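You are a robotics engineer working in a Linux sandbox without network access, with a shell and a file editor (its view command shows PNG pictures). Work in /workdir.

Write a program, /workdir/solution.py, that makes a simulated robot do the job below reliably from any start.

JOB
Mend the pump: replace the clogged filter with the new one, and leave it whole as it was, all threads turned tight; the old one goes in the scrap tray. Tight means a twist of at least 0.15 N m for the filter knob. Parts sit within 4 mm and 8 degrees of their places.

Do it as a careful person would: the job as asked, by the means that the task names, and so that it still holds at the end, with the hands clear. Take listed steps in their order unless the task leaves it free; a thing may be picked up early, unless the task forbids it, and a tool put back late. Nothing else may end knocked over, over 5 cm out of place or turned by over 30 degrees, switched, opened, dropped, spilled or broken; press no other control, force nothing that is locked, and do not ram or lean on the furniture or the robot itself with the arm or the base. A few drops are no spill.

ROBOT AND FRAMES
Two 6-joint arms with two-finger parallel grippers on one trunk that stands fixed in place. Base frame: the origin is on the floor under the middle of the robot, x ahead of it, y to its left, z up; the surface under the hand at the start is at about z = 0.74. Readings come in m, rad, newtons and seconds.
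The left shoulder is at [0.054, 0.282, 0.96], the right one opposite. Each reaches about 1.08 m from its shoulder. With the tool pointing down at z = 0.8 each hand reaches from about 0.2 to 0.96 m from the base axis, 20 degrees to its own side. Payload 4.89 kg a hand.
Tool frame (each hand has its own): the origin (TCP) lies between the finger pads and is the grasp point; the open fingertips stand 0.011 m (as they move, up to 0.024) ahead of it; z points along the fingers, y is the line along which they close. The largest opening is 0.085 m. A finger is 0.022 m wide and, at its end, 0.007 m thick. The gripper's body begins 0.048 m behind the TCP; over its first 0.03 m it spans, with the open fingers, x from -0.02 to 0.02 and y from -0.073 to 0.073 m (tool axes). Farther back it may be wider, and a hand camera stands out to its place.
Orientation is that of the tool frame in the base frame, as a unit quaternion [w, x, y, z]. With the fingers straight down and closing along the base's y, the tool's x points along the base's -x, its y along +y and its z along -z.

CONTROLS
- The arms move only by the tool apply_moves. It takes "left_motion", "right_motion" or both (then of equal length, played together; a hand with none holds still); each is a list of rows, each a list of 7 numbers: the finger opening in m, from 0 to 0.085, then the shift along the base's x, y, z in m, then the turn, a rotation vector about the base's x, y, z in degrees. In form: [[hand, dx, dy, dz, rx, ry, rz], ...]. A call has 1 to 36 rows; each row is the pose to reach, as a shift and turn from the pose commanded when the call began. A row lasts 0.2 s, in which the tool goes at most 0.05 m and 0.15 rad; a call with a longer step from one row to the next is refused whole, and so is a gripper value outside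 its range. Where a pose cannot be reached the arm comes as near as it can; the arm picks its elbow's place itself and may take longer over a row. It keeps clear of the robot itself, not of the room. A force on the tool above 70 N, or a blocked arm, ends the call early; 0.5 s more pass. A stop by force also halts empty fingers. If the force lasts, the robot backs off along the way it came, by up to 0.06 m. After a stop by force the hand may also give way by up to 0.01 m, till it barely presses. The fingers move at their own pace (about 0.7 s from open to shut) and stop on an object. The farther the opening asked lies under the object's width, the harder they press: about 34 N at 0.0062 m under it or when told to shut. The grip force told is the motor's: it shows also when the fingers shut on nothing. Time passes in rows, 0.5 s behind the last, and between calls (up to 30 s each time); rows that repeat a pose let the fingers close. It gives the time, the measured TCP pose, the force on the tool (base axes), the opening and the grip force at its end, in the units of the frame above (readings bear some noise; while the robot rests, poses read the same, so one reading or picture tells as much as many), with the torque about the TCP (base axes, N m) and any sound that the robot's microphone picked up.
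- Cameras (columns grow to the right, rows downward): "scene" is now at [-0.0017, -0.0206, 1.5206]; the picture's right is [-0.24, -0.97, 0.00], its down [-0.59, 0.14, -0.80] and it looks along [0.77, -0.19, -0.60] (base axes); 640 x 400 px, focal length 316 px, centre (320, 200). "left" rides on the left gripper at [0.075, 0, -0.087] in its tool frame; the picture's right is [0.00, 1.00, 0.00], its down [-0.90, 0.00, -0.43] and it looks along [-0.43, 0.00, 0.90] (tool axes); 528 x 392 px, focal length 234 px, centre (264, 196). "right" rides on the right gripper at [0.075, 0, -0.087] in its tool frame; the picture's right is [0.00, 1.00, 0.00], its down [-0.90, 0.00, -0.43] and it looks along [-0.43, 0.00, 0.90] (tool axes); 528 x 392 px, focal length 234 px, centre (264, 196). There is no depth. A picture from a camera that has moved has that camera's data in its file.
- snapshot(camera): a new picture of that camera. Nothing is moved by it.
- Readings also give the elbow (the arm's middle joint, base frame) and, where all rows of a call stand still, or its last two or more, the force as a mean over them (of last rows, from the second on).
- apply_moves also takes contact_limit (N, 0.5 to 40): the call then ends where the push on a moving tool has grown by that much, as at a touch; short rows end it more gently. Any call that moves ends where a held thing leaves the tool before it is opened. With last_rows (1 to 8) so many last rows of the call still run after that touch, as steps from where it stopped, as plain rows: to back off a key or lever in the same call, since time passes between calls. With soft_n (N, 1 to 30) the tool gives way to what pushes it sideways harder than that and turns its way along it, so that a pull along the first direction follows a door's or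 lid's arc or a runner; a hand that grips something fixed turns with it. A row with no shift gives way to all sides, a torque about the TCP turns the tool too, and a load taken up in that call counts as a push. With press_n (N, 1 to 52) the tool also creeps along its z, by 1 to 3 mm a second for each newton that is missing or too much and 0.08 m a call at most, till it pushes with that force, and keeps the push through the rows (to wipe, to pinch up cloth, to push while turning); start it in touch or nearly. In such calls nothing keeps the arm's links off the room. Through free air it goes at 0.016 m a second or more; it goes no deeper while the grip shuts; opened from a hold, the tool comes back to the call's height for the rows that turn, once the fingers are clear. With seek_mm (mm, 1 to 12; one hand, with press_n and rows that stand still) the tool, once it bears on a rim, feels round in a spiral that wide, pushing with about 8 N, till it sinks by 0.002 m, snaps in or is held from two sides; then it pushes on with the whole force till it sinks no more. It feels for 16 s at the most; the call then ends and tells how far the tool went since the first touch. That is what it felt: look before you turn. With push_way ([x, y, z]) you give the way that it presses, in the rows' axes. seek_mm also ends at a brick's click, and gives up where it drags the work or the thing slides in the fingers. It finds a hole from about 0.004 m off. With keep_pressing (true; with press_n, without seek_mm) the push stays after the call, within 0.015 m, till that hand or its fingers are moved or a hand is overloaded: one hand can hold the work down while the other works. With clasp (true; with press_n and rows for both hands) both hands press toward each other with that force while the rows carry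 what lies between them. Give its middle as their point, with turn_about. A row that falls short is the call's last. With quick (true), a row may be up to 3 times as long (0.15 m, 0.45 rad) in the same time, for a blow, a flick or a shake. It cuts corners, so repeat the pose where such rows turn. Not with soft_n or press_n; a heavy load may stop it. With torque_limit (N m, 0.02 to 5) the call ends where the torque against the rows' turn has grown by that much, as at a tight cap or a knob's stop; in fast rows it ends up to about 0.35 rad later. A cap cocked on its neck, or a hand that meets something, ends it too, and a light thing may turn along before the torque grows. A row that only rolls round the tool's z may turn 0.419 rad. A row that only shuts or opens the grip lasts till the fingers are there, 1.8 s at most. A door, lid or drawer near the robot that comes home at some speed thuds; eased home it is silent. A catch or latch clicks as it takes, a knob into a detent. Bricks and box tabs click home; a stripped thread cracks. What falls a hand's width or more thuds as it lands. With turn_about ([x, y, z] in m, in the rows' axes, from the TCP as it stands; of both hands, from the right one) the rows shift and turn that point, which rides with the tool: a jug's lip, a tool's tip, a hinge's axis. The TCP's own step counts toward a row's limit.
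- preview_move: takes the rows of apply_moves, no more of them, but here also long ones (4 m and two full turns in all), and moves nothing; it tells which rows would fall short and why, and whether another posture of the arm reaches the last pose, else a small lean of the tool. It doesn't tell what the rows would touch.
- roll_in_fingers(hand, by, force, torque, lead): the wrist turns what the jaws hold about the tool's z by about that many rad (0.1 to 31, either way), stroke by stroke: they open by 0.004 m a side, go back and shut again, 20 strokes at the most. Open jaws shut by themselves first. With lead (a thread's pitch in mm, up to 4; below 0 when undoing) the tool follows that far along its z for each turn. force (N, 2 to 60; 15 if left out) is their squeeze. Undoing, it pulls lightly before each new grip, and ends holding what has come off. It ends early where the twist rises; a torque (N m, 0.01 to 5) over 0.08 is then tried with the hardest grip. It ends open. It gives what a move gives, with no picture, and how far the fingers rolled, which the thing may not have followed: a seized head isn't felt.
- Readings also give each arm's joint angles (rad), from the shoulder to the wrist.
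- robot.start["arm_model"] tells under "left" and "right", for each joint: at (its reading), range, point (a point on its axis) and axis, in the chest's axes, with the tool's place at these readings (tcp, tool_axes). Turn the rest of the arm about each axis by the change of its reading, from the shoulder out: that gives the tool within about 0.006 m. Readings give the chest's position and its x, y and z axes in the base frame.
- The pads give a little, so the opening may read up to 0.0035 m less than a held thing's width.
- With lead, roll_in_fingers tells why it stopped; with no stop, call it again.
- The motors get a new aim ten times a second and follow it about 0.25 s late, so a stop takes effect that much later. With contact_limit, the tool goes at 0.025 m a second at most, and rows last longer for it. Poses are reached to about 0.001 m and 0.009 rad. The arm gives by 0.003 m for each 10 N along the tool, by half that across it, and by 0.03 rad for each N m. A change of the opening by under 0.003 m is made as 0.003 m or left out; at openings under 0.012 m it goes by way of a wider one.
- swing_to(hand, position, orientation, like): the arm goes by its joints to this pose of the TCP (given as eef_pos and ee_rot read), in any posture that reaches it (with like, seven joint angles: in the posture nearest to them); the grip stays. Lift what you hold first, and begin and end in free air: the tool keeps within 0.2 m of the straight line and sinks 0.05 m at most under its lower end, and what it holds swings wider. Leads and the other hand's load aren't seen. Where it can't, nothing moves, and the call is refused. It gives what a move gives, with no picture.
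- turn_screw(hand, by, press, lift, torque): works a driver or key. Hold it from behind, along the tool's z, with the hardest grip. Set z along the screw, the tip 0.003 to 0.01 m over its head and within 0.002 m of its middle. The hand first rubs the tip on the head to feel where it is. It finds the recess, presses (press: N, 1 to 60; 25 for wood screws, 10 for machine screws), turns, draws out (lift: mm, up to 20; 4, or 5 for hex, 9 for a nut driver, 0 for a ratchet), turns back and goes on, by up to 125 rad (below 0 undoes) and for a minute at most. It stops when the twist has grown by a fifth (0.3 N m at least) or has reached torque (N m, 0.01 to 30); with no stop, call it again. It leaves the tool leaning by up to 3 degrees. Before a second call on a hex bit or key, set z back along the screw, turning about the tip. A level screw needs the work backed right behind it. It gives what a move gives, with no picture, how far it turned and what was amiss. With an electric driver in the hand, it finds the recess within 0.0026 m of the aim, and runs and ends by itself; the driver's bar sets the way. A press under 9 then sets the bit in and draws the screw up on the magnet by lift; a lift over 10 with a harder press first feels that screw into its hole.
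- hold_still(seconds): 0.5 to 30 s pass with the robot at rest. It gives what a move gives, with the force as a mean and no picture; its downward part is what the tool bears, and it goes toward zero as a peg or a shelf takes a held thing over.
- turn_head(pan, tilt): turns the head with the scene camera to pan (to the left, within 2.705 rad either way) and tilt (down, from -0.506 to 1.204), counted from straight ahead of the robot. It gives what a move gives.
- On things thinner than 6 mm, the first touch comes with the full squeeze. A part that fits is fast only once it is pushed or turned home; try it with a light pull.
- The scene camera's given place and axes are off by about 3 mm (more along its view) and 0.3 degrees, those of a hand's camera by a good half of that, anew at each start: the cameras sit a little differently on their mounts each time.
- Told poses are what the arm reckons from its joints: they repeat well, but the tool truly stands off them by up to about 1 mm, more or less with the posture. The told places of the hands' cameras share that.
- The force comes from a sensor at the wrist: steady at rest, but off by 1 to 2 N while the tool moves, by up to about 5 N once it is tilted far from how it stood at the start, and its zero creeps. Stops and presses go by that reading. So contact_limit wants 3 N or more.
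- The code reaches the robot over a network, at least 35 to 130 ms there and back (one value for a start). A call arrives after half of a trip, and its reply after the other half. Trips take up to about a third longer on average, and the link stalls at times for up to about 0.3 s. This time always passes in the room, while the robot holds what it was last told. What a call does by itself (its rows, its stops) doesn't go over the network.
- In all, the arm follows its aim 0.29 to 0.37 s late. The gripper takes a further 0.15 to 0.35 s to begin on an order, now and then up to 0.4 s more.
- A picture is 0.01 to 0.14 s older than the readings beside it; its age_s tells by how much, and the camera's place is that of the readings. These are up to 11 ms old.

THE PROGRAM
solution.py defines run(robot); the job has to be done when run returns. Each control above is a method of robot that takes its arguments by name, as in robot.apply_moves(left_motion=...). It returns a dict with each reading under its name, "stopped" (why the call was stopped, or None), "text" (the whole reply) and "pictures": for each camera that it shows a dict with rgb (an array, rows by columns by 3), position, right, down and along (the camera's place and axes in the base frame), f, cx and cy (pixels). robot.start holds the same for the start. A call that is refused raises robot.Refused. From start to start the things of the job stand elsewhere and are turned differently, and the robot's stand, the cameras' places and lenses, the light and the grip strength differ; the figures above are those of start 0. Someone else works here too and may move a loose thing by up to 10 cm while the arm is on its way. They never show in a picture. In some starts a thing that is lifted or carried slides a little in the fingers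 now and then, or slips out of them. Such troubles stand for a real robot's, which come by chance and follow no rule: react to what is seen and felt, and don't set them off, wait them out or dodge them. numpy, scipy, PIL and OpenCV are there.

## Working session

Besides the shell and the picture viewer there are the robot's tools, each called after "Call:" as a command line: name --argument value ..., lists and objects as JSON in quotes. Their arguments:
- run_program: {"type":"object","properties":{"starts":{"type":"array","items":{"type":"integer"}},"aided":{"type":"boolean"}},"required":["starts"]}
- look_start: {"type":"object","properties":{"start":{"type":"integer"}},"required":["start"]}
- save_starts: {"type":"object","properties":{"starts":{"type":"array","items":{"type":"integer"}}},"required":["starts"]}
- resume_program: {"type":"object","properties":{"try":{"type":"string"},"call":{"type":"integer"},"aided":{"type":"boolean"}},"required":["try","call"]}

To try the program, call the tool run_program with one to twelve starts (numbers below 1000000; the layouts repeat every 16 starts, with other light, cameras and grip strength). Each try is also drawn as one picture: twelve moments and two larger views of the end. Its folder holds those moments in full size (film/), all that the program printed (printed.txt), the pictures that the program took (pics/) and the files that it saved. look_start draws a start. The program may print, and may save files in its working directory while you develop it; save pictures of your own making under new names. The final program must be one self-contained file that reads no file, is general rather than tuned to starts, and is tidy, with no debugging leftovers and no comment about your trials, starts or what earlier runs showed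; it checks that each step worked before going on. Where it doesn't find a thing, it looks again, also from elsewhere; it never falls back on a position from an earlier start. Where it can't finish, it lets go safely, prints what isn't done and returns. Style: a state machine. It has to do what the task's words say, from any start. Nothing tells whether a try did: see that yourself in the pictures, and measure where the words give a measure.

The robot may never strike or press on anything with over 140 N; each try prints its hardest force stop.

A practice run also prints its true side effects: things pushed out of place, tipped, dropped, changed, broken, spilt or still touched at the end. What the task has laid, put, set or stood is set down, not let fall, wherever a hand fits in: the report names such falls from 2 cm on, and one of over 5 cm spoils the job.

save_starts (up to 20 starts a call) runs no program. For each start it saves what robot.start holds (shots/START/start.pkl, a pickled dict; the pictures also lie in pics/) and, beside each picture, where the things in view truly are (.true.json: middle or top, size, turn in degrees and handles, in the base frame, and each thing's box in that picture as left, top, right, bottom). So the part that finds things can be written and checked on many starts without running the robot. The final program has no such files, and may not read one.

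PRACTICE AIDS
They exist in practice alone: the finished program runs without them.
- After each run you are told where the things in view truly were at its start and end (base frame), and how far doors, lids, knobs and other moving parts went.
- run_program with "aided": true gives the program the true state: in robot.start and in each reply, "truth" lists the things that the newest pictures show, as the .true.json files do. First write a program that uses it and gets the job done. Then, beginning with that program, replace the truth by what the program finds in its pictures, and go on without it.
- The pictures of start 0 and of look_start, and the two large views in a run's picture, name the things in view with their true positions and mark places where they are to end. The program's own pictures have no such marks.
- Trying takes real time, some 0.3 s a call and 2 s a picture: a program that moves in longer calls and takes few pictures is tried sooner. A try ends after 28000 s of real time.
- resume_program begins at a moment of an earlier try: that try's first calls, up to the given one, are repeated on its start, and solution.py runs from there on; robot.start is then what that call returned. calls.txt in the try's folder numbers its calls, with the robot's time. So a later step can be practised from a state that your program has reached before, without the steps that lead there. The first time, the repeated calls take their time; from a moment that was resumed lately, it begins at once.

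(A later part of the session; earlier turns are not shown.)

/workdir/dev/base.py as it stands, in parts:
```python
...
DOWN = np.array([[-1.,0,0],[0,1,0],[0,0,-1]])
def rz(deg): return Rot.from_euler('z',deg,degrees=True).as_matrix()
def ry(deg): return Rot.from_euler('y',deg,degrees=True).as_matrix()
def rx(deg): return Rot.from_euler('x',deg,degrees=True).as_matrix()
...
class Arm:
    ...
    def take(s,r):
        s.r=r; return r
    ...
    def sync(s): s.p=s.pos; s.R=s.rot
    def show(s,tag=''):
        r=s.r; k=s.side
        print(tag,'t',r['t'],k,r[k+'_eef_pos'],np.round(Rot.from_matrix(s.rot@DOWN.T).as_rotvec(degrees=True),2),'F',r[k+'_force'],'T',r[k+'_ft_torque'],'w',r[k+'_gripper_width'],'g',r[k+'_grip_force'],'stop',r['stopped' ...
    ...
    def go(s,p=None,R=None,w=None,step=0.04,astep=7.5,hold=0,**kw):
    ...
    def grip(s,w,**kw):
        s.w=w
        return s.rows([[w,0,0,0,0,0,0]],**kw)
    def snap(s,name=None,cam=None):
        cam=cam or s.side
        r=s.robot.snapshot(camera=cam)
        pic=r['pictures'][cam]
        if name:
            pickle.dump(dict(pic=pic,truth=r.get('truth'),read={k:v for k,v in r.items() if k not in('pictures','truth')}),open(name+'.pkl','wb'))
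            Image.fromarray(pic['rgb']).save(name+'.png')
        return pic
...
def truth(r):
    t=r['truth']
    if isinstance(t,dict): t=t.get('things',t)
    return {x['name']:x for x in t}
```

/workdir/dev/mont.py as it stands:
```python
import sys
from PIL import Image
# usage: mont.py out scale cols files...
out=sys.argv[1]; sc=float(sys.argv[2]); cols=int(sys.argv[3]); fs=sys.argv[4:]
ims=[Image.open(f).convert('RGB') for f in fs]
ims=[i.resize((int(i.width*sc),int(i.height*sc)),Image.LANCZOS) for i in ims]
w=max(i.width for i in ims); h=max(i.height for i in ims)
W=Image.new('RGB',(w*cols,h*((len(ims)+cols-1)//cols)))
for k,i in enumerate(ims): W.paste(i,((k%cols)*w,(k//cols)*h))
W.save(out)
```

Call:
resume_program --try "runs/003_start0" --call 45 --aided true

```text
start 0: the program ran to its end; ended at 208 s after 12 calls; force stops 0; side effects: pump knob is still touched; picture: runs/004_start0/film.png
truly, at the start (base frame, m): new filter middle [0.799, 0.189, 0.771], turned 55.0 degrees; filter cage middle [0.781, -0.03, 0.833], turned -90.0 degrees; filter end plate middle [0.781, -0.03, 0.859], turned -90.0 degrees; filter knob middle [0.781, -0.03, 0.875], turned -90.0 degrees; clogged filter middle [0.781, -0.03, 0.831], turned -90.0 degrees; pump scrap top [0.801, -0.215, 0.758], turned -90.0 degrees; bath water pump middle [0.795, -0.03, 0.812], turned -90.0 degrees
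truly, at the end (base frame, m): new filter middle [0.799, 0.189, 0.771], turned 55.0 degrees; filter cage middle [0.781, -0.03, 0.833], turned -89.0 degrees; filter end plate middle [0.781, -0.03, 0.859], turned -89.0 degrees; filter knob middle [0.781, -0.029, 0.913], turned -164.0 degrees; clogged filter middle [0.781, -0.03, 0.831], turned -89.0 degrees; pump scrap top [0.801, -0.215, 0.758], turned -90.0 degrees; bath water pump middle [0.795, -0.03, 0.812], turned -89.0 degrees; slate service board middle [0.781, -0.03, 0.759], turned -90.0 degrees; pump leaflet middle [0.993, -0.088, 0.873], turned -90.0 degrees; scrap tray middle [0.801, -0.215, 0.765], turned -90.0 degrees
ff its thread and is still held'], 'it has come off its thread and is still held') ['stopped', 'text', 't', 'chest position', 'chest axes', 'head pan, tilt', 'fingers rolled', 'strokes', 'truth', 'pictures']
 t 194.8 right [0.7819, -0.0303, 0.9005] [  0.34   0.85 170.13] F [0.2, -0.1, 0.4] T [-0.01, 0.05, 0.0] w 0.0297 g 33.6 stop it has come off its thread and is still held J [0.333, 0.887, 0.0, 0.904, 1.782, 1.578, -2.635]
{'name': 'filter knob', 'centre': [0.781, -0.03, 0.884], 'size': [0.03, 0.03, 0.018], 'yaw': 6.0, 'tilt': 0, 'foot_top_z': [0.875, 0.893]}
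 t 195.8 right [0.7818, -0.0303, 0.92] [  0.34   0.85 170.13] F [0.0, 0.3, -0.8] T [-0.04, 0.0, -0.01] w 0.0297 g 34.2 stop None J [0.333, 0.874, 0.0, 0.876, 1.742, 1.578, -2.635]
 t 207.4 left [0.7755, 0.1305, 0.9299] [-46.66 -46.93 -80.9 ] F [-0.9, -0.6, -0.6] T [-0.09, -0.07, 0.11] w 0.0852 g 0.0 stop None J [-0.077, 0.719, 0.0, 1.435, 2.032, 0.527, -1.717]
{'new filter': {'name': 'new filter', 'centre': [0.799, 0.189, 0.771], 'size': [0.038, 0.038, 0.034], 'yaw': 55.0, 'tilt': 0, 'foot_top_z': [0.754, 0.788]}, 'filter cage': {'name': 'filter cage', 'centre': [0.781, -0.03, 0.833], 'size': [0.047, 0.047, 0.038], 'yaw': -89.0, 'tilt': 0, 'foot_top_z': [0.814, 0.852]}, 'filter end plate': {'name': 'filter end plate', 'centre': [0.781, -0.03, 0.859], 'size': [0.05, 0.05, 0.014], 'yaw': -89.0, 'tilt': 0, 'foot_top_z': [0.852, 0.866]}, 'filter knob': {'name': 'filter knob', 'centre': [0.781, -0.029, 0.913], 'size': [0.03, 0.03, 0.018], 'yaw': -164.0, 'tilt': 1, 'foot_top_z': [0.904, 0.922]}, 'clogged filter': {'name': 'clogged filter', 'centre': [0.781, -0.03, 0.831], 'size': [0.038, 0.038, 0.034], 'yaw': -89.0, 'tilt': 0, 'foot_top_z': [0.814, 0.848]}, 'pump scrap': {'name': 'pump scrap', 'top': [0.801, -0.215, 0.758], 'size': [0.104, 0.104], 'yaw': -90.0}, 'bath water pump': {'name': 'bath water pump', 'centre': [0.795, -0.03, 0.812], 'size': [0.056, 0.084, 0.117], 'yaw': -89.0, 'tilt': 0, 'foot_top_z': [0.754, 0.871]}, 'slate service board': {'name': 'slate service board', 'centre': [0.781, -0.03, 0.759], 'size': [0.52, 0.19, 0.038], 'yaw': -90.0, 'tilt': 0, 'foot_top_z': [0.74, 0.778]}, 'pump leaflet': {'name': 'pump leaflet', 'centre': [0.993, -0.088, 0.873], 'size': [0.42, 0.193, 0.265], 'yaw': -90.0, 'tilt': 0, 'foot_top_z': [0.74, 1.005]}, 'scrap tray': {'name': 'scrap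 tray', 'centre': [0.801, -0.215, 0.765], 'size': [0.11, 0.11, 0.022], 'yaw': -90.0, 'tilt': 0, 'foot_top_z': [0.754, 0.776]}}
```

```bash
cd /workdir; R=runs/004_start0; head -c 600 $R/printed.txt; python3 dev/mont.py m1.png 1.7 2 $R/c0.png $R/c1.png;  cat $R/calls.txt | tail -14
```

```text
(['fingers rolled: -9.25\nstrokes: 4\nstopped: it has come off its thread and is still held'], 'it has come off its thread and is still held') ['stopped', 'text', 't', 'chest position', 'chest axes', 'head pan, tilt', 'fingers rolled', 'strokes', 'truth', 'pictures']
 t 194.8 right [0.7819, -0.0303, 0.9005] [  0.34   0.85 170.13] F [0.2, -0.1, 0.4] T [-0.01, 0.05, 0.0] w 0.0297 g 33.6 stop it has come off its thread and is still held J [0.333, 0.887, 0.0, 0.904, 1.782, 1.578, -2.635]
{'name': 'filter knob', 'centre': [0.781, -0.03, 0.884], 'size': [0.03, 0.03, 0.018], 'yaw': 6.0, 'tilt': 0, 'f44 81.2 s apply_moves
45 151.4 s roll_in_fingers
46 154.3 s apply_moves
47 157.4 s apply_moves
48 194.8 s roll_in_fingers
49 194.9 s snapshot
50 195.8 s apply_moves
51 199.4 s apply_moves
52 201.7 s apply_moves
53 201.8 s snapshot
54 203.9 s apply_moves
55 207.4 s apply_moves
56 207.4 s snapshot
57 207.6 s snapshot
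```

View /workdir/m1.png

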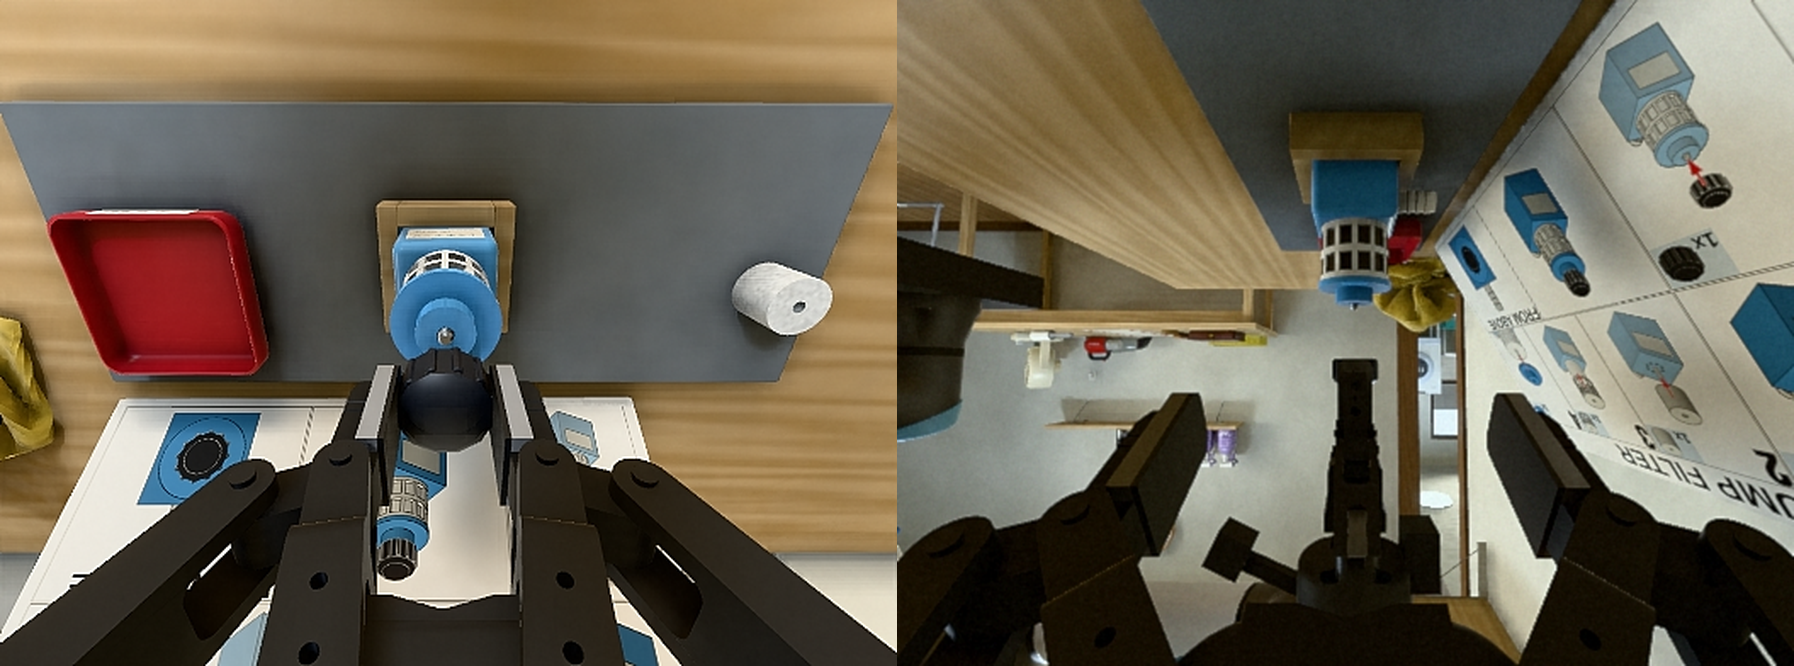

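```bash
cd /workdir; cat > dev/e4.py <<'E'
def run(robot):
    A=Arm(robot,'right'); B=Arm(robot,'left'); A.w=0.02
    def put(xy,z,wopen,name):
        A.go([xy[0],xy[1],A.p[2]]); A.go([xy[0],xy[1],z+0.006]); A.go([xy[0],xy[1],z-0.004],step=0.001,contact_limit=3); A.show('put '+name)
        A.grip(wopen); A.go(A.p+[0,0,0.03]); A.snap(name+'_parked')
        A.go([xy[0],xy[1],0.93])
    def pick(z,wopen,wshut,name):
        A.go([0.781,-0.03,0.93],w=wopen); A.snap(name+'_top')
        A.go([0.781,-0.03,z],hold=1); A.snap(name+'_pre'); A.grip(wshut); A.show('grip '+name); A.snap(name+'_grip')
        A.go([0.781,-0.03,z+0.03],step=0.01); A.show('lift')
        A.go([0.781,-0.03,0.915],step=0.01); A.show('lift'); A.snap(name+'_held')
    put((0.64,-0.03),0.74+0.0255,0.05,'knob')
    pick(0.881,0.05,0.015,'plate')
    put((0.64,-0.13),0.74+0.029,0.05,'plate')
    pick(0.85,0.07,0.044,'cage')
    put((0.64,-0.23),0.74+0.036,0.07,'cage')
    pick(0.848,0.06,0.035,'old')
    A.go([0.781,-0.03,0.925])
    put((0.801,-0.215),0.758+0.034,0.06,'old')
    A.go([0.781,-0.03,0.93],w=0.085); A.snap('rod_top')
    A.go([0.781,-0.03,0.88]); A.snap('rod_low')
    A.go([0.781,-0.03,0.93]);
    A.go([0.72,-0.03,0.92],ry(-35)@DOWN)
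    A.go([0.76,-0.03,0.86],ry(-45)@DOWN); A.snap('rod_side')
    A.go([0.70,-0.03,0.92],ry(-35)@DOWN)
    A.go([0.60,-0.13,0.86],ry(-30)@DOWN)
    A.go([0.60,-0.13,0.78],ry(-45)@DOWN); A.snap('parts_side')
    A.go([0.61,-0.23,0.80],ry(-45)@DOWN); A.snap('parts_side2')
    A.go([0.66,-0.13,0.90],DOWN); A.snap('parts_top')
    print(truth(robot.snapshot(camera='scene')))
E
cat dev/base.py dev/e4.py > solution.py
```

```text
(no output)
```

Call:
resume_program --try "runs/004_start0" --call 53 --aided true

```text
start 0: the program ran to its end; ended at 280 s after 73 calls; force stops 0; side effects: none; picture: runs/005_start0/film.png
truly, at the start (base frame, m): new filter middle [0.799, 0.189, 0.771], turned 55.0 degrees; filter cage middle [0.781, -0.03, 0.833], turned -90.0 degrees; filter end plate middle [0.781, -0.03, 0.859], turned -90.0 degrees; filter knob middle [0.781, -0.03, 0.875], turned -90.0 degrees; clogged filter middle [0.781, -0.03, 0.831], turned -90.0 degrees; pump scrap top [0.801, -0.215, 0.758], turned -90.0 degrees; bath water pump middle [0.795, -0.03, 0.812], turned -90.0 degrees
truly, at the end (base frame, m): new filter middle [0.799, 0.189, 0.771], turned 55.0 degrees; filter cage middle [0.64, -0.229, 0.759], turned -89.0 degrees; filter end plate middle [0.64, -0.129, 0.747], turned -89.0 degrees; filter knob middle [0.64, -0.029, 0.749], turned -164.0 degrees; clogged filter middle [0.801, -0.214, 0.775], turned -89.0 degrees; pump scrap top [0.801, -0.215, 0.758], turned -90.0 degrees; bath water pump middle [0.795, -0.03, 0.812], turned -89.0 degrees; scrap tray middle [0.801, -0.215, 0.765], turned -90.0 degrees; slate service board middle [0.781, -0.03, 0.759], turned -90.0 degrees; pump leaflet middle [0.993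, -0.088, 0.873], turned -90.0 degrees; small yellow t-shirt middle [0.899, -0.451, 0.772], its own corners (two of the hem, then the upper outer ends) [[0.82, -0.456, 0.741], [0.892, -0.447, 0.741], [0.948, -0.549, 0.741], [0.844, -0.374, 0.741]], the middle of its top edge [0.983, -0.473, 0.745], 20% lying open
, 0.0, 0.955, 1.848, 1.571, 0.328]
lift t 254.6 right [0.7807, -0.0302, 0.9152] [ 0.   -0.11  0.11] F [0.3, 0.2, 0.1] T [-0.03, 0.07, -0.01] w 0.0345 g 2.8 stop None J [0.332, 0.866, 0.0, 0.906, 1.773, 1.571, 0.328]
put old t 261.1 right [0.8012, -0.2149, 0.792] [ 0.   -0.11  0.11] F [-0.4, 0.1, 1.1] T [-0.02, -0.05, 0.01] w 0.0345 g 3.4 stop stopped in row 9 (right hand): the force on the tool changed by as much as was asked; the commanded pose now lies on the row's line, as far along as the tool got J [0.094, 0.859, 0.0, 1.257, 2.117, 1.571, 0.093]
{'new filter': {'name': 'new filter', 'centre': [0.799, 0.189, 0.771], 'size': [0.038, 0.038, 0.034], 'yaw': 55.0, 'tilt': 0, 'foot_top_z': [0.754, 0.788]}, 'filter cage': {'name': 'filter cage', 'centre': [0.64, -0.229, 0.759], 'size': [0.047, 0.047, 0.038], 'yaw': -89.0, 'tilt': 0, 'foot_top_z': [0.74, 0.778]}, 'filter end plate': {'name': 'filter end plate', 'centre': [0.64, -0.129, 0.747], 'size': [0.05, 0.05, 0.014], 'yaw': -89.0, 'tilt': 0, 'foot_top_z': [0.74, 0.754]}, 'filter knob': {'name': 'filter knob', 'centre': [0.64, -0.029, 0.749], 'size': [0.03, 0.03, 0.018], 'yaw': -164.0, 'tilt': 0, 'foot_top_z': [0.74, 0.758]}, 'clogged filter': {'name': 'clogged filter', 'centre': [0.801, -0.214, 0.775], 'size': [0.038, 0.038, 0.034], 'yaw': -89.0, 'tilt': 0, 'foot_top_z': [0.758, 0.792]}, 'pump scrap': {'name': 'pump scrap', 'top': [0.801, -0.215, 0.758], 'size': [0.104, 0.104], 'yaw': -90.0}, 'bath water pump':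 {'name': 'bath water pump', 'centre': [0.795, -0.03, 0.812], 'size': [0.056, 0.084, 0.117], 'yaw': -89.0, 'tilt': 0, 'foot_top_z': [0.754, 0.871]}, 'scrap tray': {'name': 'scrap tray', 'centre': [0.801, -0.215, 0.765], 'size': [0.11, 0.11, 0.022], 'yaw': -90.0, 'tilt': 0, 'foot_top_z': [0.754, 0.776]}, 'slate service board': {'name': 'slate service board', 'centre': [0.781, -0.03, 0.759], 'size': [0.52, 0.19, 0.038], 'yaw': -90.0, 'tilt': 0, 'foot_top_z': [0.74, 0.778]}, 'pump leaflet': {'name': 'pump leaflet', 'centre': [0.993, -0.088, 0.873], 'size': [0.42, 0.193, 0.265], 'yaw': -90.0, 'tilt': 0, 'foot_top_z': [0.74, 1.005]}, 'small yellow t-shirt': {'name': 'small yellow t-shirt', 'centre': [0.899, -0.451, 0.772], 'corners': [[0.998, -0.495, 0.742], [0.828, -0.352, 0.744], [0.798, -0.4, 0.744], [0.946, -0.569, 0.748]], 'top_z': 0.851, 'own_corners': [[0.82, -0.456, 0.741], [0.892, -0.447, 0.741], [0.948, -0.549, 0.741], [0.844, -0.374, 0.741]], 'lies_open': 0.2, 'neck': [0.983, -0.473, 0.745]}}
```

```bash
cd /workdir; R=runs/005_start0; grep -E "^(put|grip|lift)" $R/printed.txt | cut -c1-135; cat > dev/crop.py <<'E'
import sys
from PIL import Image, ImageDraw
# usage: crop.py out scale cols x0,y0,x1,y1 files...
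out=sys.argv[1]; sc=float(sys.argv[2]); cols=int(sys.argv[3]); box=[int(v) for v in sys.argv[4].split(',')]; fs=sys.argv[5:]
ims=[Image.open(f).convert('RGB').crop(box) for f in fs]
ims=[i.resize((int(i.width*sc),int(i.height*sc)),Image.BICUBIC) for i in ims]
w=max(i.width for i in ims); h=max(i.height for i in ims)
W=Image.new('RGB',(w*cols,h*((len(ims)+cols-1)//cols)))
for k,i in enumerate(ims):
    ImageDraw.Draw(i).text((3,3),'/'.join(fs[k].split('/')[-2:])[-32:],fill=(255,255,0))
    W.paste(i,((k%cols)*w,(k//cols)*h))
W.save(out)
E
python3 dev/crop.py m1.png 2.5 4 184,110,344,290 $R/{plate,cage,old}_{top,grip,held,parked}.png;  python3 dev/mont.py m2.png 1.6 2 $R/rod_low.png $R/rod_side.png $R/parts_side.png $R/parts_top.png
```

```text
put knob t 207.2 right [0.6401, -0.0295, 0.7655] [ 0.   -0.11  0.23] F [0.0, -0.3, 1.4] T [0.05, 0.0, 0.02] w 0.0297 g 34.3 stop stoppe
grip plate t 215.9 right [0.7812, -0.0303, 0.8806] [ 0.   -0.11  0.23] F [-0.5, -0.2, 0.6] T [0.02, -0.06, 0.01] w 0.0261 g 32.5 stop N
lift t 217.5 right [0.7809, -0.0302, 0.9111] [ 0.   -0.11  0.23] F [0.3, 0.2, -0.4] T [-0.02, 0.05, -0.01] w 0.0261 g 32.5 stop None J 
lift t 218.4 right [0.781, -0.0305, 0.9151] [ 0.   -0.11  0.23] F [-0.1, -0.5, -0.1] T [0.06, 0.0, 0.0] w 0.0261 g 32.1 stop None J [0.
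put plate t 224.2 right [0.6396, -0.1298, 0.769] [ 0.11 -0.11  0.23] F [0.4, -0.3, 0.5] T [0.02, 0.03, 0.02] w 0.0261 g 32.9 stop stopp
grip cage t 233.2 right [0.7813, -0.0303, 0.8499] [ 0.11 -0.23  0.23] F [0.3, -0.1, 0.6] T [0.03, 0.06, 0.02] w 0.0468 g 19.1 stop None
lift t 234.8 right [0.7813, -0.0304, 0.8801] [ 0.11 -0.23  0.23] F [0.1, -0.1, 0.6] T [0.02, 0.03, -0.01] w 0.0468 g 19.2 stop None J [
lift t 236.3 right [0.781, -0.0304, 0.915] [ 0.11 -0.23  0.23] F [-0.3, 0.4, 0.3] T [-0.06, -0.03, -0.02] w 0.0468 g 19.5 stop None J [
put cage t 242.5 right [0.6405, -0.2301, 0.7759] [ 0.11 -0.11  0.23] F [-0.7, 0.2, 1.0] T [-0.04, -0.09, 0.01] w 0.0468 g 19.4 stop sto
grip old t 251.5 right [0.781, -0.0298, 0.848] [ 0.   -0.11  0.11] F [0.3, -1.0, 2.1] T [0.13, 0.07, 0.01] w 0.0345 g 2.9 stop None J [
lift t 253.2 right [0.781, -0.0302, 0.8781] [ 0.   -0.11  0.11] F [-0.2, 0.2, -0.5] T [-0.03, -0.01, -0.01] w 0.0345 g 2.8 stop None J 
lift t 254.6 right [0.7807, -0.0302, 0.9152] [ 0.   -0.11  0.11] F [0.3, 0.2, 0.1] T [-0.03, 0.07, -0.01] w 0.0345 g 2.8 stop None J [0
put old t 261.1 right [0.8012, -0.2149, 0.792] [ 0.   -0.11  0.11] F [-0.4, 0.1, 1.1] T [-0.02, -0.05, 0.01] w 0.0345 g 3.4 stop stoppe
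```

View /workdir/m1.png

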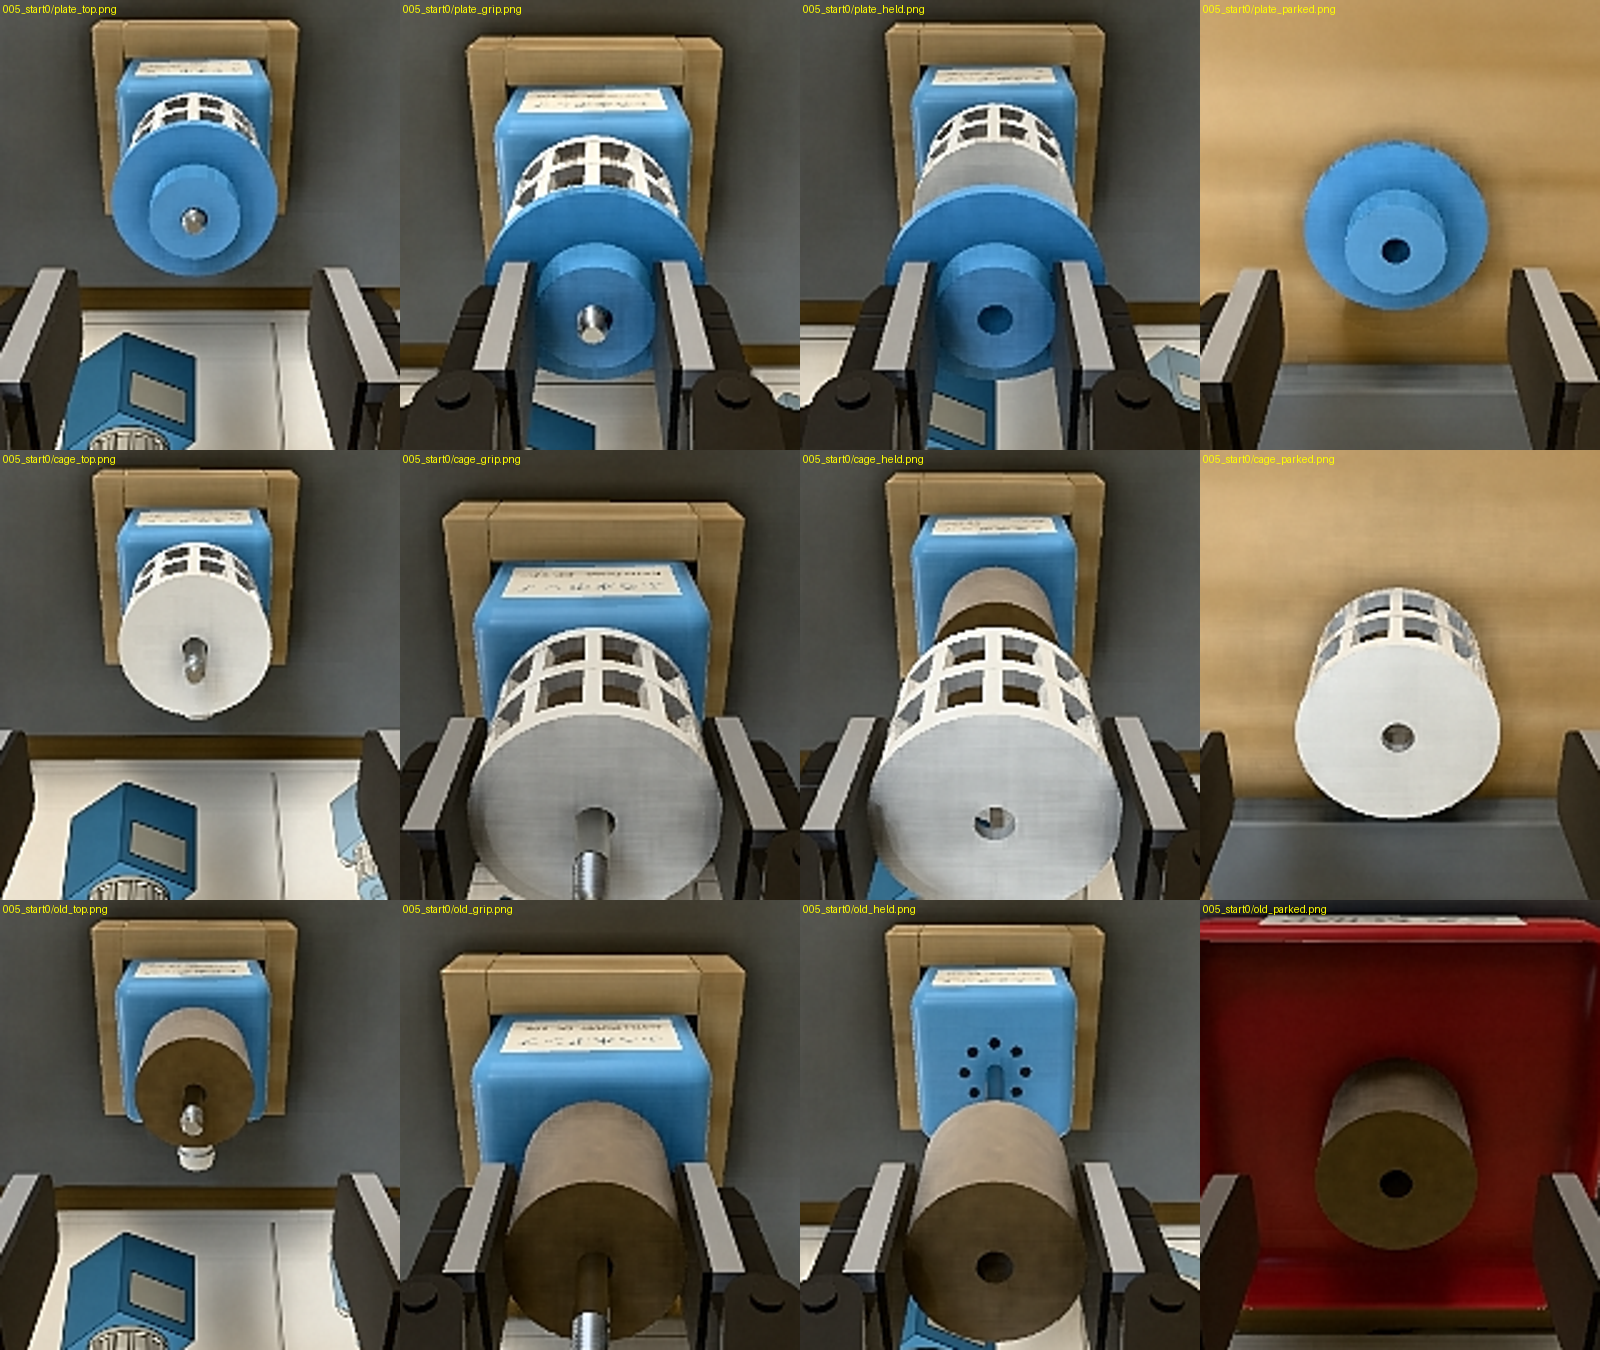

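View /workdir/m2.png

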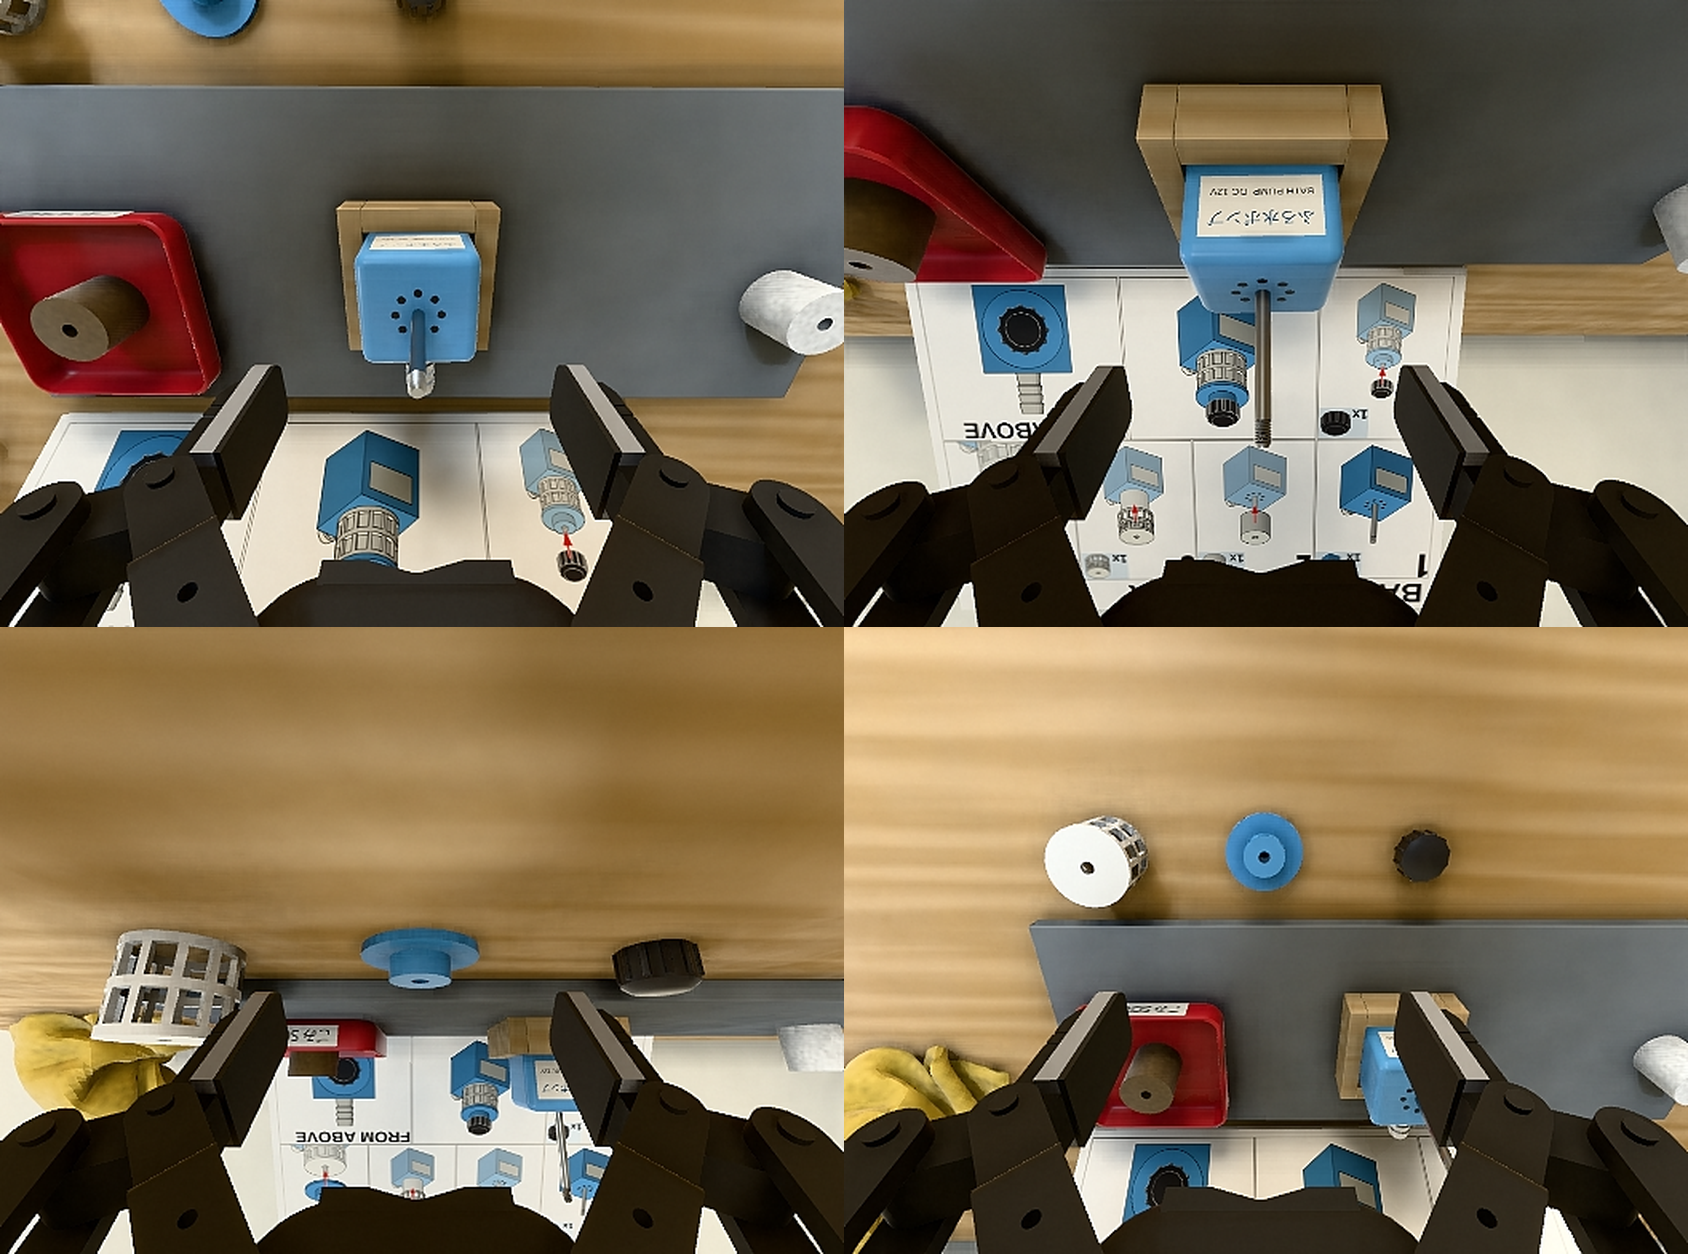

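```bash
cd /workdir; tail -2 runs/005_start0/calls.txt; cat > dev/e5.py <<'E'
def tail(r):
    t=r['text']; return t[t.find('head pan'):].split('\n',1)[1:]
def T(r,n):
    t=truth(r).get(n); return t and (t['centre'],t['yaw'],t['tilt'])
def run(robot):
    A=Arm(robot,'right'); B=Arm(robot,'left')
    A.go([0.62,-0.10,1.0],DOWN,w=0.085)
    B.go([0.60,0.15,1.05],DOWN)
    B.go([0.62,0.06,1.04],rx(-64.5)@rz(-90)@DOWN); B.show(); B.snap('g0')
    A.go(R=rz(90)@DOWN); B.snap('g1'); A.grip(0.045); B.snap('g2')
    A.go(R=DOWN)
    B.go([0.60,0.2,1.05],DOWN); A.go([0.6,-0.3,1.0])
    def fit(A,name,tn,xy,z,wo,ws,ztop,zend,off=(0,0)):
        A.go([xy[0],xy[1],0.93],DOWN,w=wo); A.go([xy[0],xy[1],z],hold=1); A.snap(name+'_pre'); A.grip(ws); A.show('grip '+name); A.snap(name+'_grip')
        A.go([xy[0],xy[1],ztop+0.012]); A.go([0.781+off[0],-0.03+off[1],ztop+0.012],hold=1); A.snap(name+'_over'); print(T(A.r,tn))
        A.go([0.781+off[0],-0.03+off[1],zend-0.003],step=0.002,contact_limit=4); A.show('down '+name); print(T(A.r,tn)); A.snap(name+'_down')
    fit(B,'new','new filter',(0.799,0.189),0.754+0.036,0.06,0.032,0.871+0.036,0.814+0.036)
    B.grip(0.06); B.go(B.p+[0,0,0.07]); B.snap('new_on'); B.go([0.6,0.3,1.0])
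    fit(A,'cage','filter cage',(0.64,-0.23),0.74+0.04,0.07,0.044,0.871+0.04,0.814+0.04)
    A.grip(0.07); A.go(A.p+[0,0,0.07]); A.snap('cage_on')
    fit(A,'plate','filter end plate',(0.64,-0.13),0.74+0.029,0.05,0.015,0.871+0.029,0.852+0.029)
    A.grip(0.05); A.go(A.p+[0,0,0.04]); A.snap('plate_on')
    fit(A,'knob','filter knob',(0.64,-0.03),0.74+0.0255,0.05,0.02,0.871+0.0255,0.866+0.0255)
    for k in range(3):
        r=A.take(robot.roll_in_fingers(hand='right',by=31,force=20,lead=1.0,torque=0.22)); print(tail(r)); A.sync(); A.show()
        print(T(robot.snapshot(camera='right'),'filter knob'))
        if r['stopped']: break
E
cat dev/base.py dev/e5.py > solution.py
```

```text
125 279.4 s snapshot
126 279.6 s snapshot
```

Call:
resume_program --try "runs/005_start0" --call 126 --aided true

```text
start 0: the program ran to its end; ended at 483 s after 67 calls; force stops 0; side effects: none; picture: runs/006_start0/film.png
truly, at the start (base frame, m): new filter middle [0.799, 0.189, 0.771], turned 55.0 degrees; filter cage middle [0.781, -0.03, 0.833], turned -90.0 degrees; filter end plate middle [0.781, -0.03, 0.859], turned -90.0 degrees; filter knob middle [0.781, -0.03, 0.875], turned -90.0 degrees; clogged filter middle [0.781, -0.03, 0.831], turned -90.0 degrees; pump scrap top [0.801, -0.215, 0.758], turned -90.0 degrees; bath water pump middle [0.795, -0.03, 0.812], turned -90.0 degrees
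truly, at the end (base frame, m): new filter middle [0.72, 0.167, 0.771], turned 56.0 degrees; filter cage middle [0.781, -0.029, 0.833], turned -89.0 degrees; filter end plate middle [0.781, -0.029, 0.859], turned -88.0 degrees; filter knob middle [0.781, -0.03, 0.875], turned -170.0 degrees; clogged filter middle [0.801, -0.214, 0.775], turned -89.0 degrees; pump scrap top [0.801, -0.215, 0.758], turned -90.0 degrees; bath water pump middle [0.795, -0.03, 0.812], turned -89.0 degrees; slate service board middle [0.781, -0.03, 0.759], turned -90.0 degrees; pump leaflet middle [0.993, -0.088, 0.873], turned -90.0 degrees; scrap tray middle [0.801, -0.215, 0.765], turned -90.0 degrees
0 stop None J [0.4, 1.007, 0.0, 0.815, 1.824, 1.569, 0.396]
([0.72, 0.167, 0.771], 56.0, 0)
grip cage t 328.3 right [0.6401, -0.2304, 0.7801] [ 0.   -0.11  0.11] F [-0.1, 0.3, 1.4] T [-0.06, -0.01, 0.02] w 0.0468 g 18.8 stop None J [0.094, 0.585, 0.0, 1.829, 2.416, 1.571, 0.093]
([0.781, -0.03, 0.902], -89.0, 0)
down cage t 341.4 right [0.7812, -0.0303, 0.854] [ 0.   -0.11  0.11] F [0.4, -0.2, 2.1] T [0.03, 0.06, 0.03] w 0.0468 g 19.1 stop stopped in row 19 (right hand): the force on the tool changed by as much as was asked; the commanded pose now lies on the row's line, as far along as the tool got J [0.332, 0.913, 0.0, 0.979, 1.895, 1.573, 0.33]
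([0.781, -0.03, 0.833], -89.0, 0)
grip plate t 349.2 right [0.6402, -0.1298, 0.7691] [ 0.   -0.23  0.11] F [-0.1, -0.4, 1.0] T [0.04, 0.0, 0.02] w 0.0261 g 32.6 stop None J [0.257, 0.667, 0.0, 1.71, 2.381, 1.571, 0.255]
([0.78, -0.03, 0.89], -89.0, 0)
down plate t 357.2 right [0.7812, -0.0301, 0.8809] [ 0.   -0.23  0.11] F [-0.4, -0.3, 2.1] T [0.03, -0.02, 0.01] w 0.0261 g 32.4 stop stopped in row 18 (right hand): the force on the tool changed by as much as was asked; the commanded pose now lies on the row's line, as far along as the tool got J [0.332, 0.892, 0.0, 0.949, 1.843, 1.573, 0.33]
([0.781, -0.029, 0.859], -89.0, 0)
grip knob t 365.1 right [0.6402, -0.0298, 0.7652] [-0.34  0.34 -0.46] F [0.2, 0.2, 1.5] T [-0.05, 0.05, 0.02] w 0.0297 g 29.1 stop None J [0.4, 0.764, 0.0, 1.529, 2.286, 1.574, 0.408]
([0.781, -0.03, 0.892], -164.0, 0)
down knob t 370.9 right [0.7804, -0.03, 0.8951] [-0.34  0.34 -0.46] F [-0.5, -0.4, 1.4] T [-0.02, 0.05, 0.02] w 0.0297 g 27.9 stop stopped in row 9 (right hand): the force on the tool changed by as much as was asked; the commanded pose now lies on the row's line, as far along as the tool got J [0.333, 0.885, 0.0, 0.922, 1.799, 1.574, 0.34]
([0.781, -0.029, 0.879], -164.0, 0)
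['fingers rolled: 17.977\nstrokes: 7']
 t 435.7 right [0.7808, -0.0301, 0.893] [   0.86   -0.14 -130.46] F [-0.5, 0.2, 0.6] T [-0.04, -0.06, 0.0] w 0.0444 g 0.0 stop None J [0.332, 0.874, 0.0, 0.951, 1.84, 1.573, 2.608]
([0.781, -0.03, 0.876], -113.0, 0)
['fingers rolled: 7.226\nstrokes: 5\nstopped: the twist at the wrist rose to the torque asked for']
 t 483.3 right [0.7797, -0.031, 0.8923] [ 0.35 -0.47 36.62] F [-0.6, 0.1, 0.6] T [-0.02, -0.09, 0.0] w 0.0441 g 0.0 stop the twist at the wrist rose to the torque asked for J [0.328, 0.873, 0.0, 0.956, 1.838, 1.564, -0.309]
([0.781, -0.03, 0.875], -170.0, 0)
```

```bash
cd /workdir; R=$(ls -d runs/* | tail -1); cut -c1-170 $R/printed.txt; python3 dev/mont.py m1.png 1.2 3 $R/g0.png $R/g1.png $R/g2.png
```

```text
 t 285.9 left [0.62, 0.0595, 1.0405] [-49.96 -50.5  -79.47] F [-1.0, -0.5, -0.6] T [-0.11, -0.03, 0.15] w 0.0852 g 0.1 stop None J [0.014, 0.33, 0.0, 1.843, 2.213, 0.445,
grip new t 305.0 left [0.7987, 0.1891, 0.79] [-0.11  0.   -0.23] F [-0.1, 0.2, -0.3] T [-0.04, -0.02, -0.01] w 0.0324 g 0.1 stop None J [0.129, 0.873, 0.0, 1.237, 2.11, 1
([0.72, 0.167, 0.771], 56.0, 0)
down new t 317.9 left [0.7811, -0.0302, 0.8471] [-0.11  0.   -0.23] F [-0.3, 0.1, 0.1] T [-0.02, -0.04, 0.01] w 0.0324 g 0.0 stop None J [0.4, 1.007, 0.0, 0.815, 1.824, 1
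([0.72, 0.167, 0.771], 56.0, 0)
grip cage t 328.3 right [0.6401, -0.2304, 0.7801] [ 0.   -0.11  0.11] F [-0.1, 0.3, 1.4] T [-0.06, -0.01, 0.02] w 0.0468 g 18.8 stop None J [0.094, 0.585, 0.0, 1.829, 2.4
([0.781, -0.03, 0.902], -89.0, 0)
down cage t 341.4 right [0.7812, -0.0303, 0.854] [ 0.   -0.11  0.11] F [0.4, -0.2, 2.1] T [0.03, 0.06, 0.03] w 0.0468 g 19.1 stop stopped in row 19 (right hand): the forc
([0.781, -0.03, 0.833], -89.0, 0)
grip plate t 349.2 right [0.6402, -0.1298, 0.7691] [ 0.   -0.23  0.11] F [-0.1, -0.4, 1.0] T [0.04, 0.0, 0.02] w 0.0261 g 32.6 stop None J [0.257, 0.667, 0.0, 1.71, 2.381
([0.78, -0.03, 0.89], -89.0, 0)
down plate t 357.2 right [0.7812, -0.0301, 0.8809] [ 0.   -0.23  0.11] F [-0.4, -0.3, 2.1] T [0.03, -0.02, 0.01] w 0.0261 g 32.4 stop stopped in row 18 (right hand): the 
([0.781, -0.029, 0.859], -89.0, 0)
grip knob t 365.1 right [0.6402, -0.0298, 0.7652] [-0.34  0.34 -0.46] F [0.2, 0.2, 1.5] T [-0.05, 0.05, 0.02] w 0.0297 g 29.1 stop None J [0.4, 0.764, 0.0, 1.529, 2.286, 
([0.781, -0.03, 0.892], -164.0, 0)
down knob t 370.9 right [0.7804, -0.03, 0.8951] [-0.34  0.34 -0.46] F [-0.5, -0.4, 1.4] T [-0.02, 0.05, 0.02] w 0.0297 g 27.9 stop stopped in row 9 (right hand): the forc
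([0.781, -0.029, 0.879], -164.0, 0)
['fingers rolled: 17.977\nstrokes: 7']
 t 435.7 right [0.7808, -0.0301, 0.893] [   0.86   -0.14 -130.46] F [-0.5, 0.2, 0.6] T [-0.04, -0.06, 0.0] w 0.0444 g 0.0 stop None J [0.332, 0.874, 0.0, 0.951, 1.84, 1.5
([0.781, -0.03, 0.876], -113.0, 0)
['fingers rolled: 7.226\nstrokes: 5\nstopped: the twist at the wrist rose to the torque asked for']
 t 483.3 right [0.7797, -0.031, 0.8923] [ 0.35 -0.47 36.62] F [-0.6, 0.1, 0.6] T [-0.02, -0.09, 0.0] w 0.0441 g 0.0 stop the twist at the wrist rose to the torque asked f
([0.781, -0.03, 0.875], -170.0, 0)
```

View /workdir/m1.png

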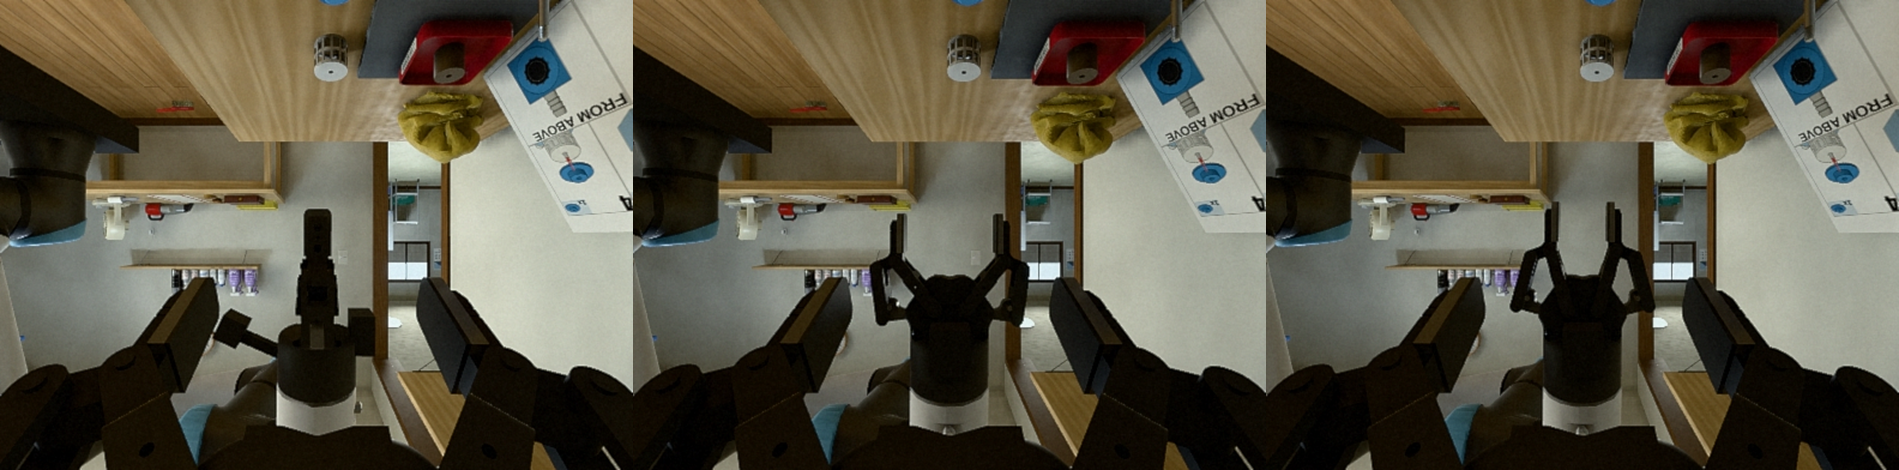

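```bash
cd /workdir; R=runs/006_start0; python3 - <<'E'
import pickle,glob,os
R='runs/006_start0'
for n in ['g0','g1','g2','new_pre','new_grip','new_over']:
    d=pickle.load(open(f'{R}/{n}.pkl','rb'))
    print(n,d['read']['t'],d['read']['left_eef_pos'],d['read']['right_eef_pos'],[t['centre'] for t in d['truth'] if t['name']=='new filter'])
E
sed -n 127,145p $R/calls.txt
```

```text
127 281.0 s apply_moves
128 282.3 s apply_moves
129 285.9 s apply_moves
130 286.0 s snapshot
131 289.2 s apply_moves
132 289.2 s snapshot
133 290.8 s apply_moves
134 290.9 s snapshot
135 294.1 s apply_moves
136 297.8 s apply_moves
137 299.8 s apply_moves
138 301.7 s apply_moves
139 303.4 s apply_moves
140 303.4 s snapshot
141 305.0 s apply_moves
142 305.1 s snapshot
143 306.7 s apply_moves
144 308.8 s apply_moves
145 308.8 s snapshotTraceback (most recent call last):
  File "<stdin>", line 5, in <module>
KeyError: 't'
```

```bash
cd /workdir; python3 - <<'E'
import pickle,numpy as np,cv2
R='runs/006_start0'
for n in ['new_pre','new_grip','new_over']:
    d=pickle.load(open(f'{R}/{n}.pkl','rb'))
    print(n,d['read'],[t['centre'] for t in d['truth'] if t['name']=='new filter'])
outs=[]
for n in ['g0','g1','g2']:
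    d=pickle.load(open(f'{R}/{n}.pkl','rb')); p=d['pic']
    xs=np.arange(-0.12,0.12,0.0005); zs=np.arange(-0.04,0.22,0.0005)
    X,Z=np.meshgrid(xs,zs)
    P=np.stack([0.62+X,-0.10+0*X,1.0+Z],-1)-p['position']
    u=p['cx']+p['f']*(P@p['right'])/(P@p['along'])-.5; v=p['cy']+p['f']*(P@p['down'])/(P@p['along'])-.5
    im=cv2.remap(p['rgb'],u.astype('f4'),v.astype('f4'),cv2.INTER_CUBIC)
    im=(255*(im/255.)**0.5).astype('u1')
    for k in range(0,len(xs),40): im[:,k]=(255,255,0) if k==240 else (0,160,255)
    for k in range(0,len(zs),40): im[k]=(255,255,0) if k==80 else (0,160,255)
    outs.append(im)
cv2.imwrite('m1.png',np.hstack(outs)[:,:,::-1])
E
```

```text
new_pre {'stopped': None, 'text': 'taken', 'taken': ''} [[0.72, 0.167, 0.771]]
new_grip {'stopped': None, 'text': 'taken', 'taken': ''} [[0.72, 0.167, 0.771]]
new_over {'stopped': None, 'text': 'taken', 'taken': ''} [[0.72, 0.167, 0.771]]
```

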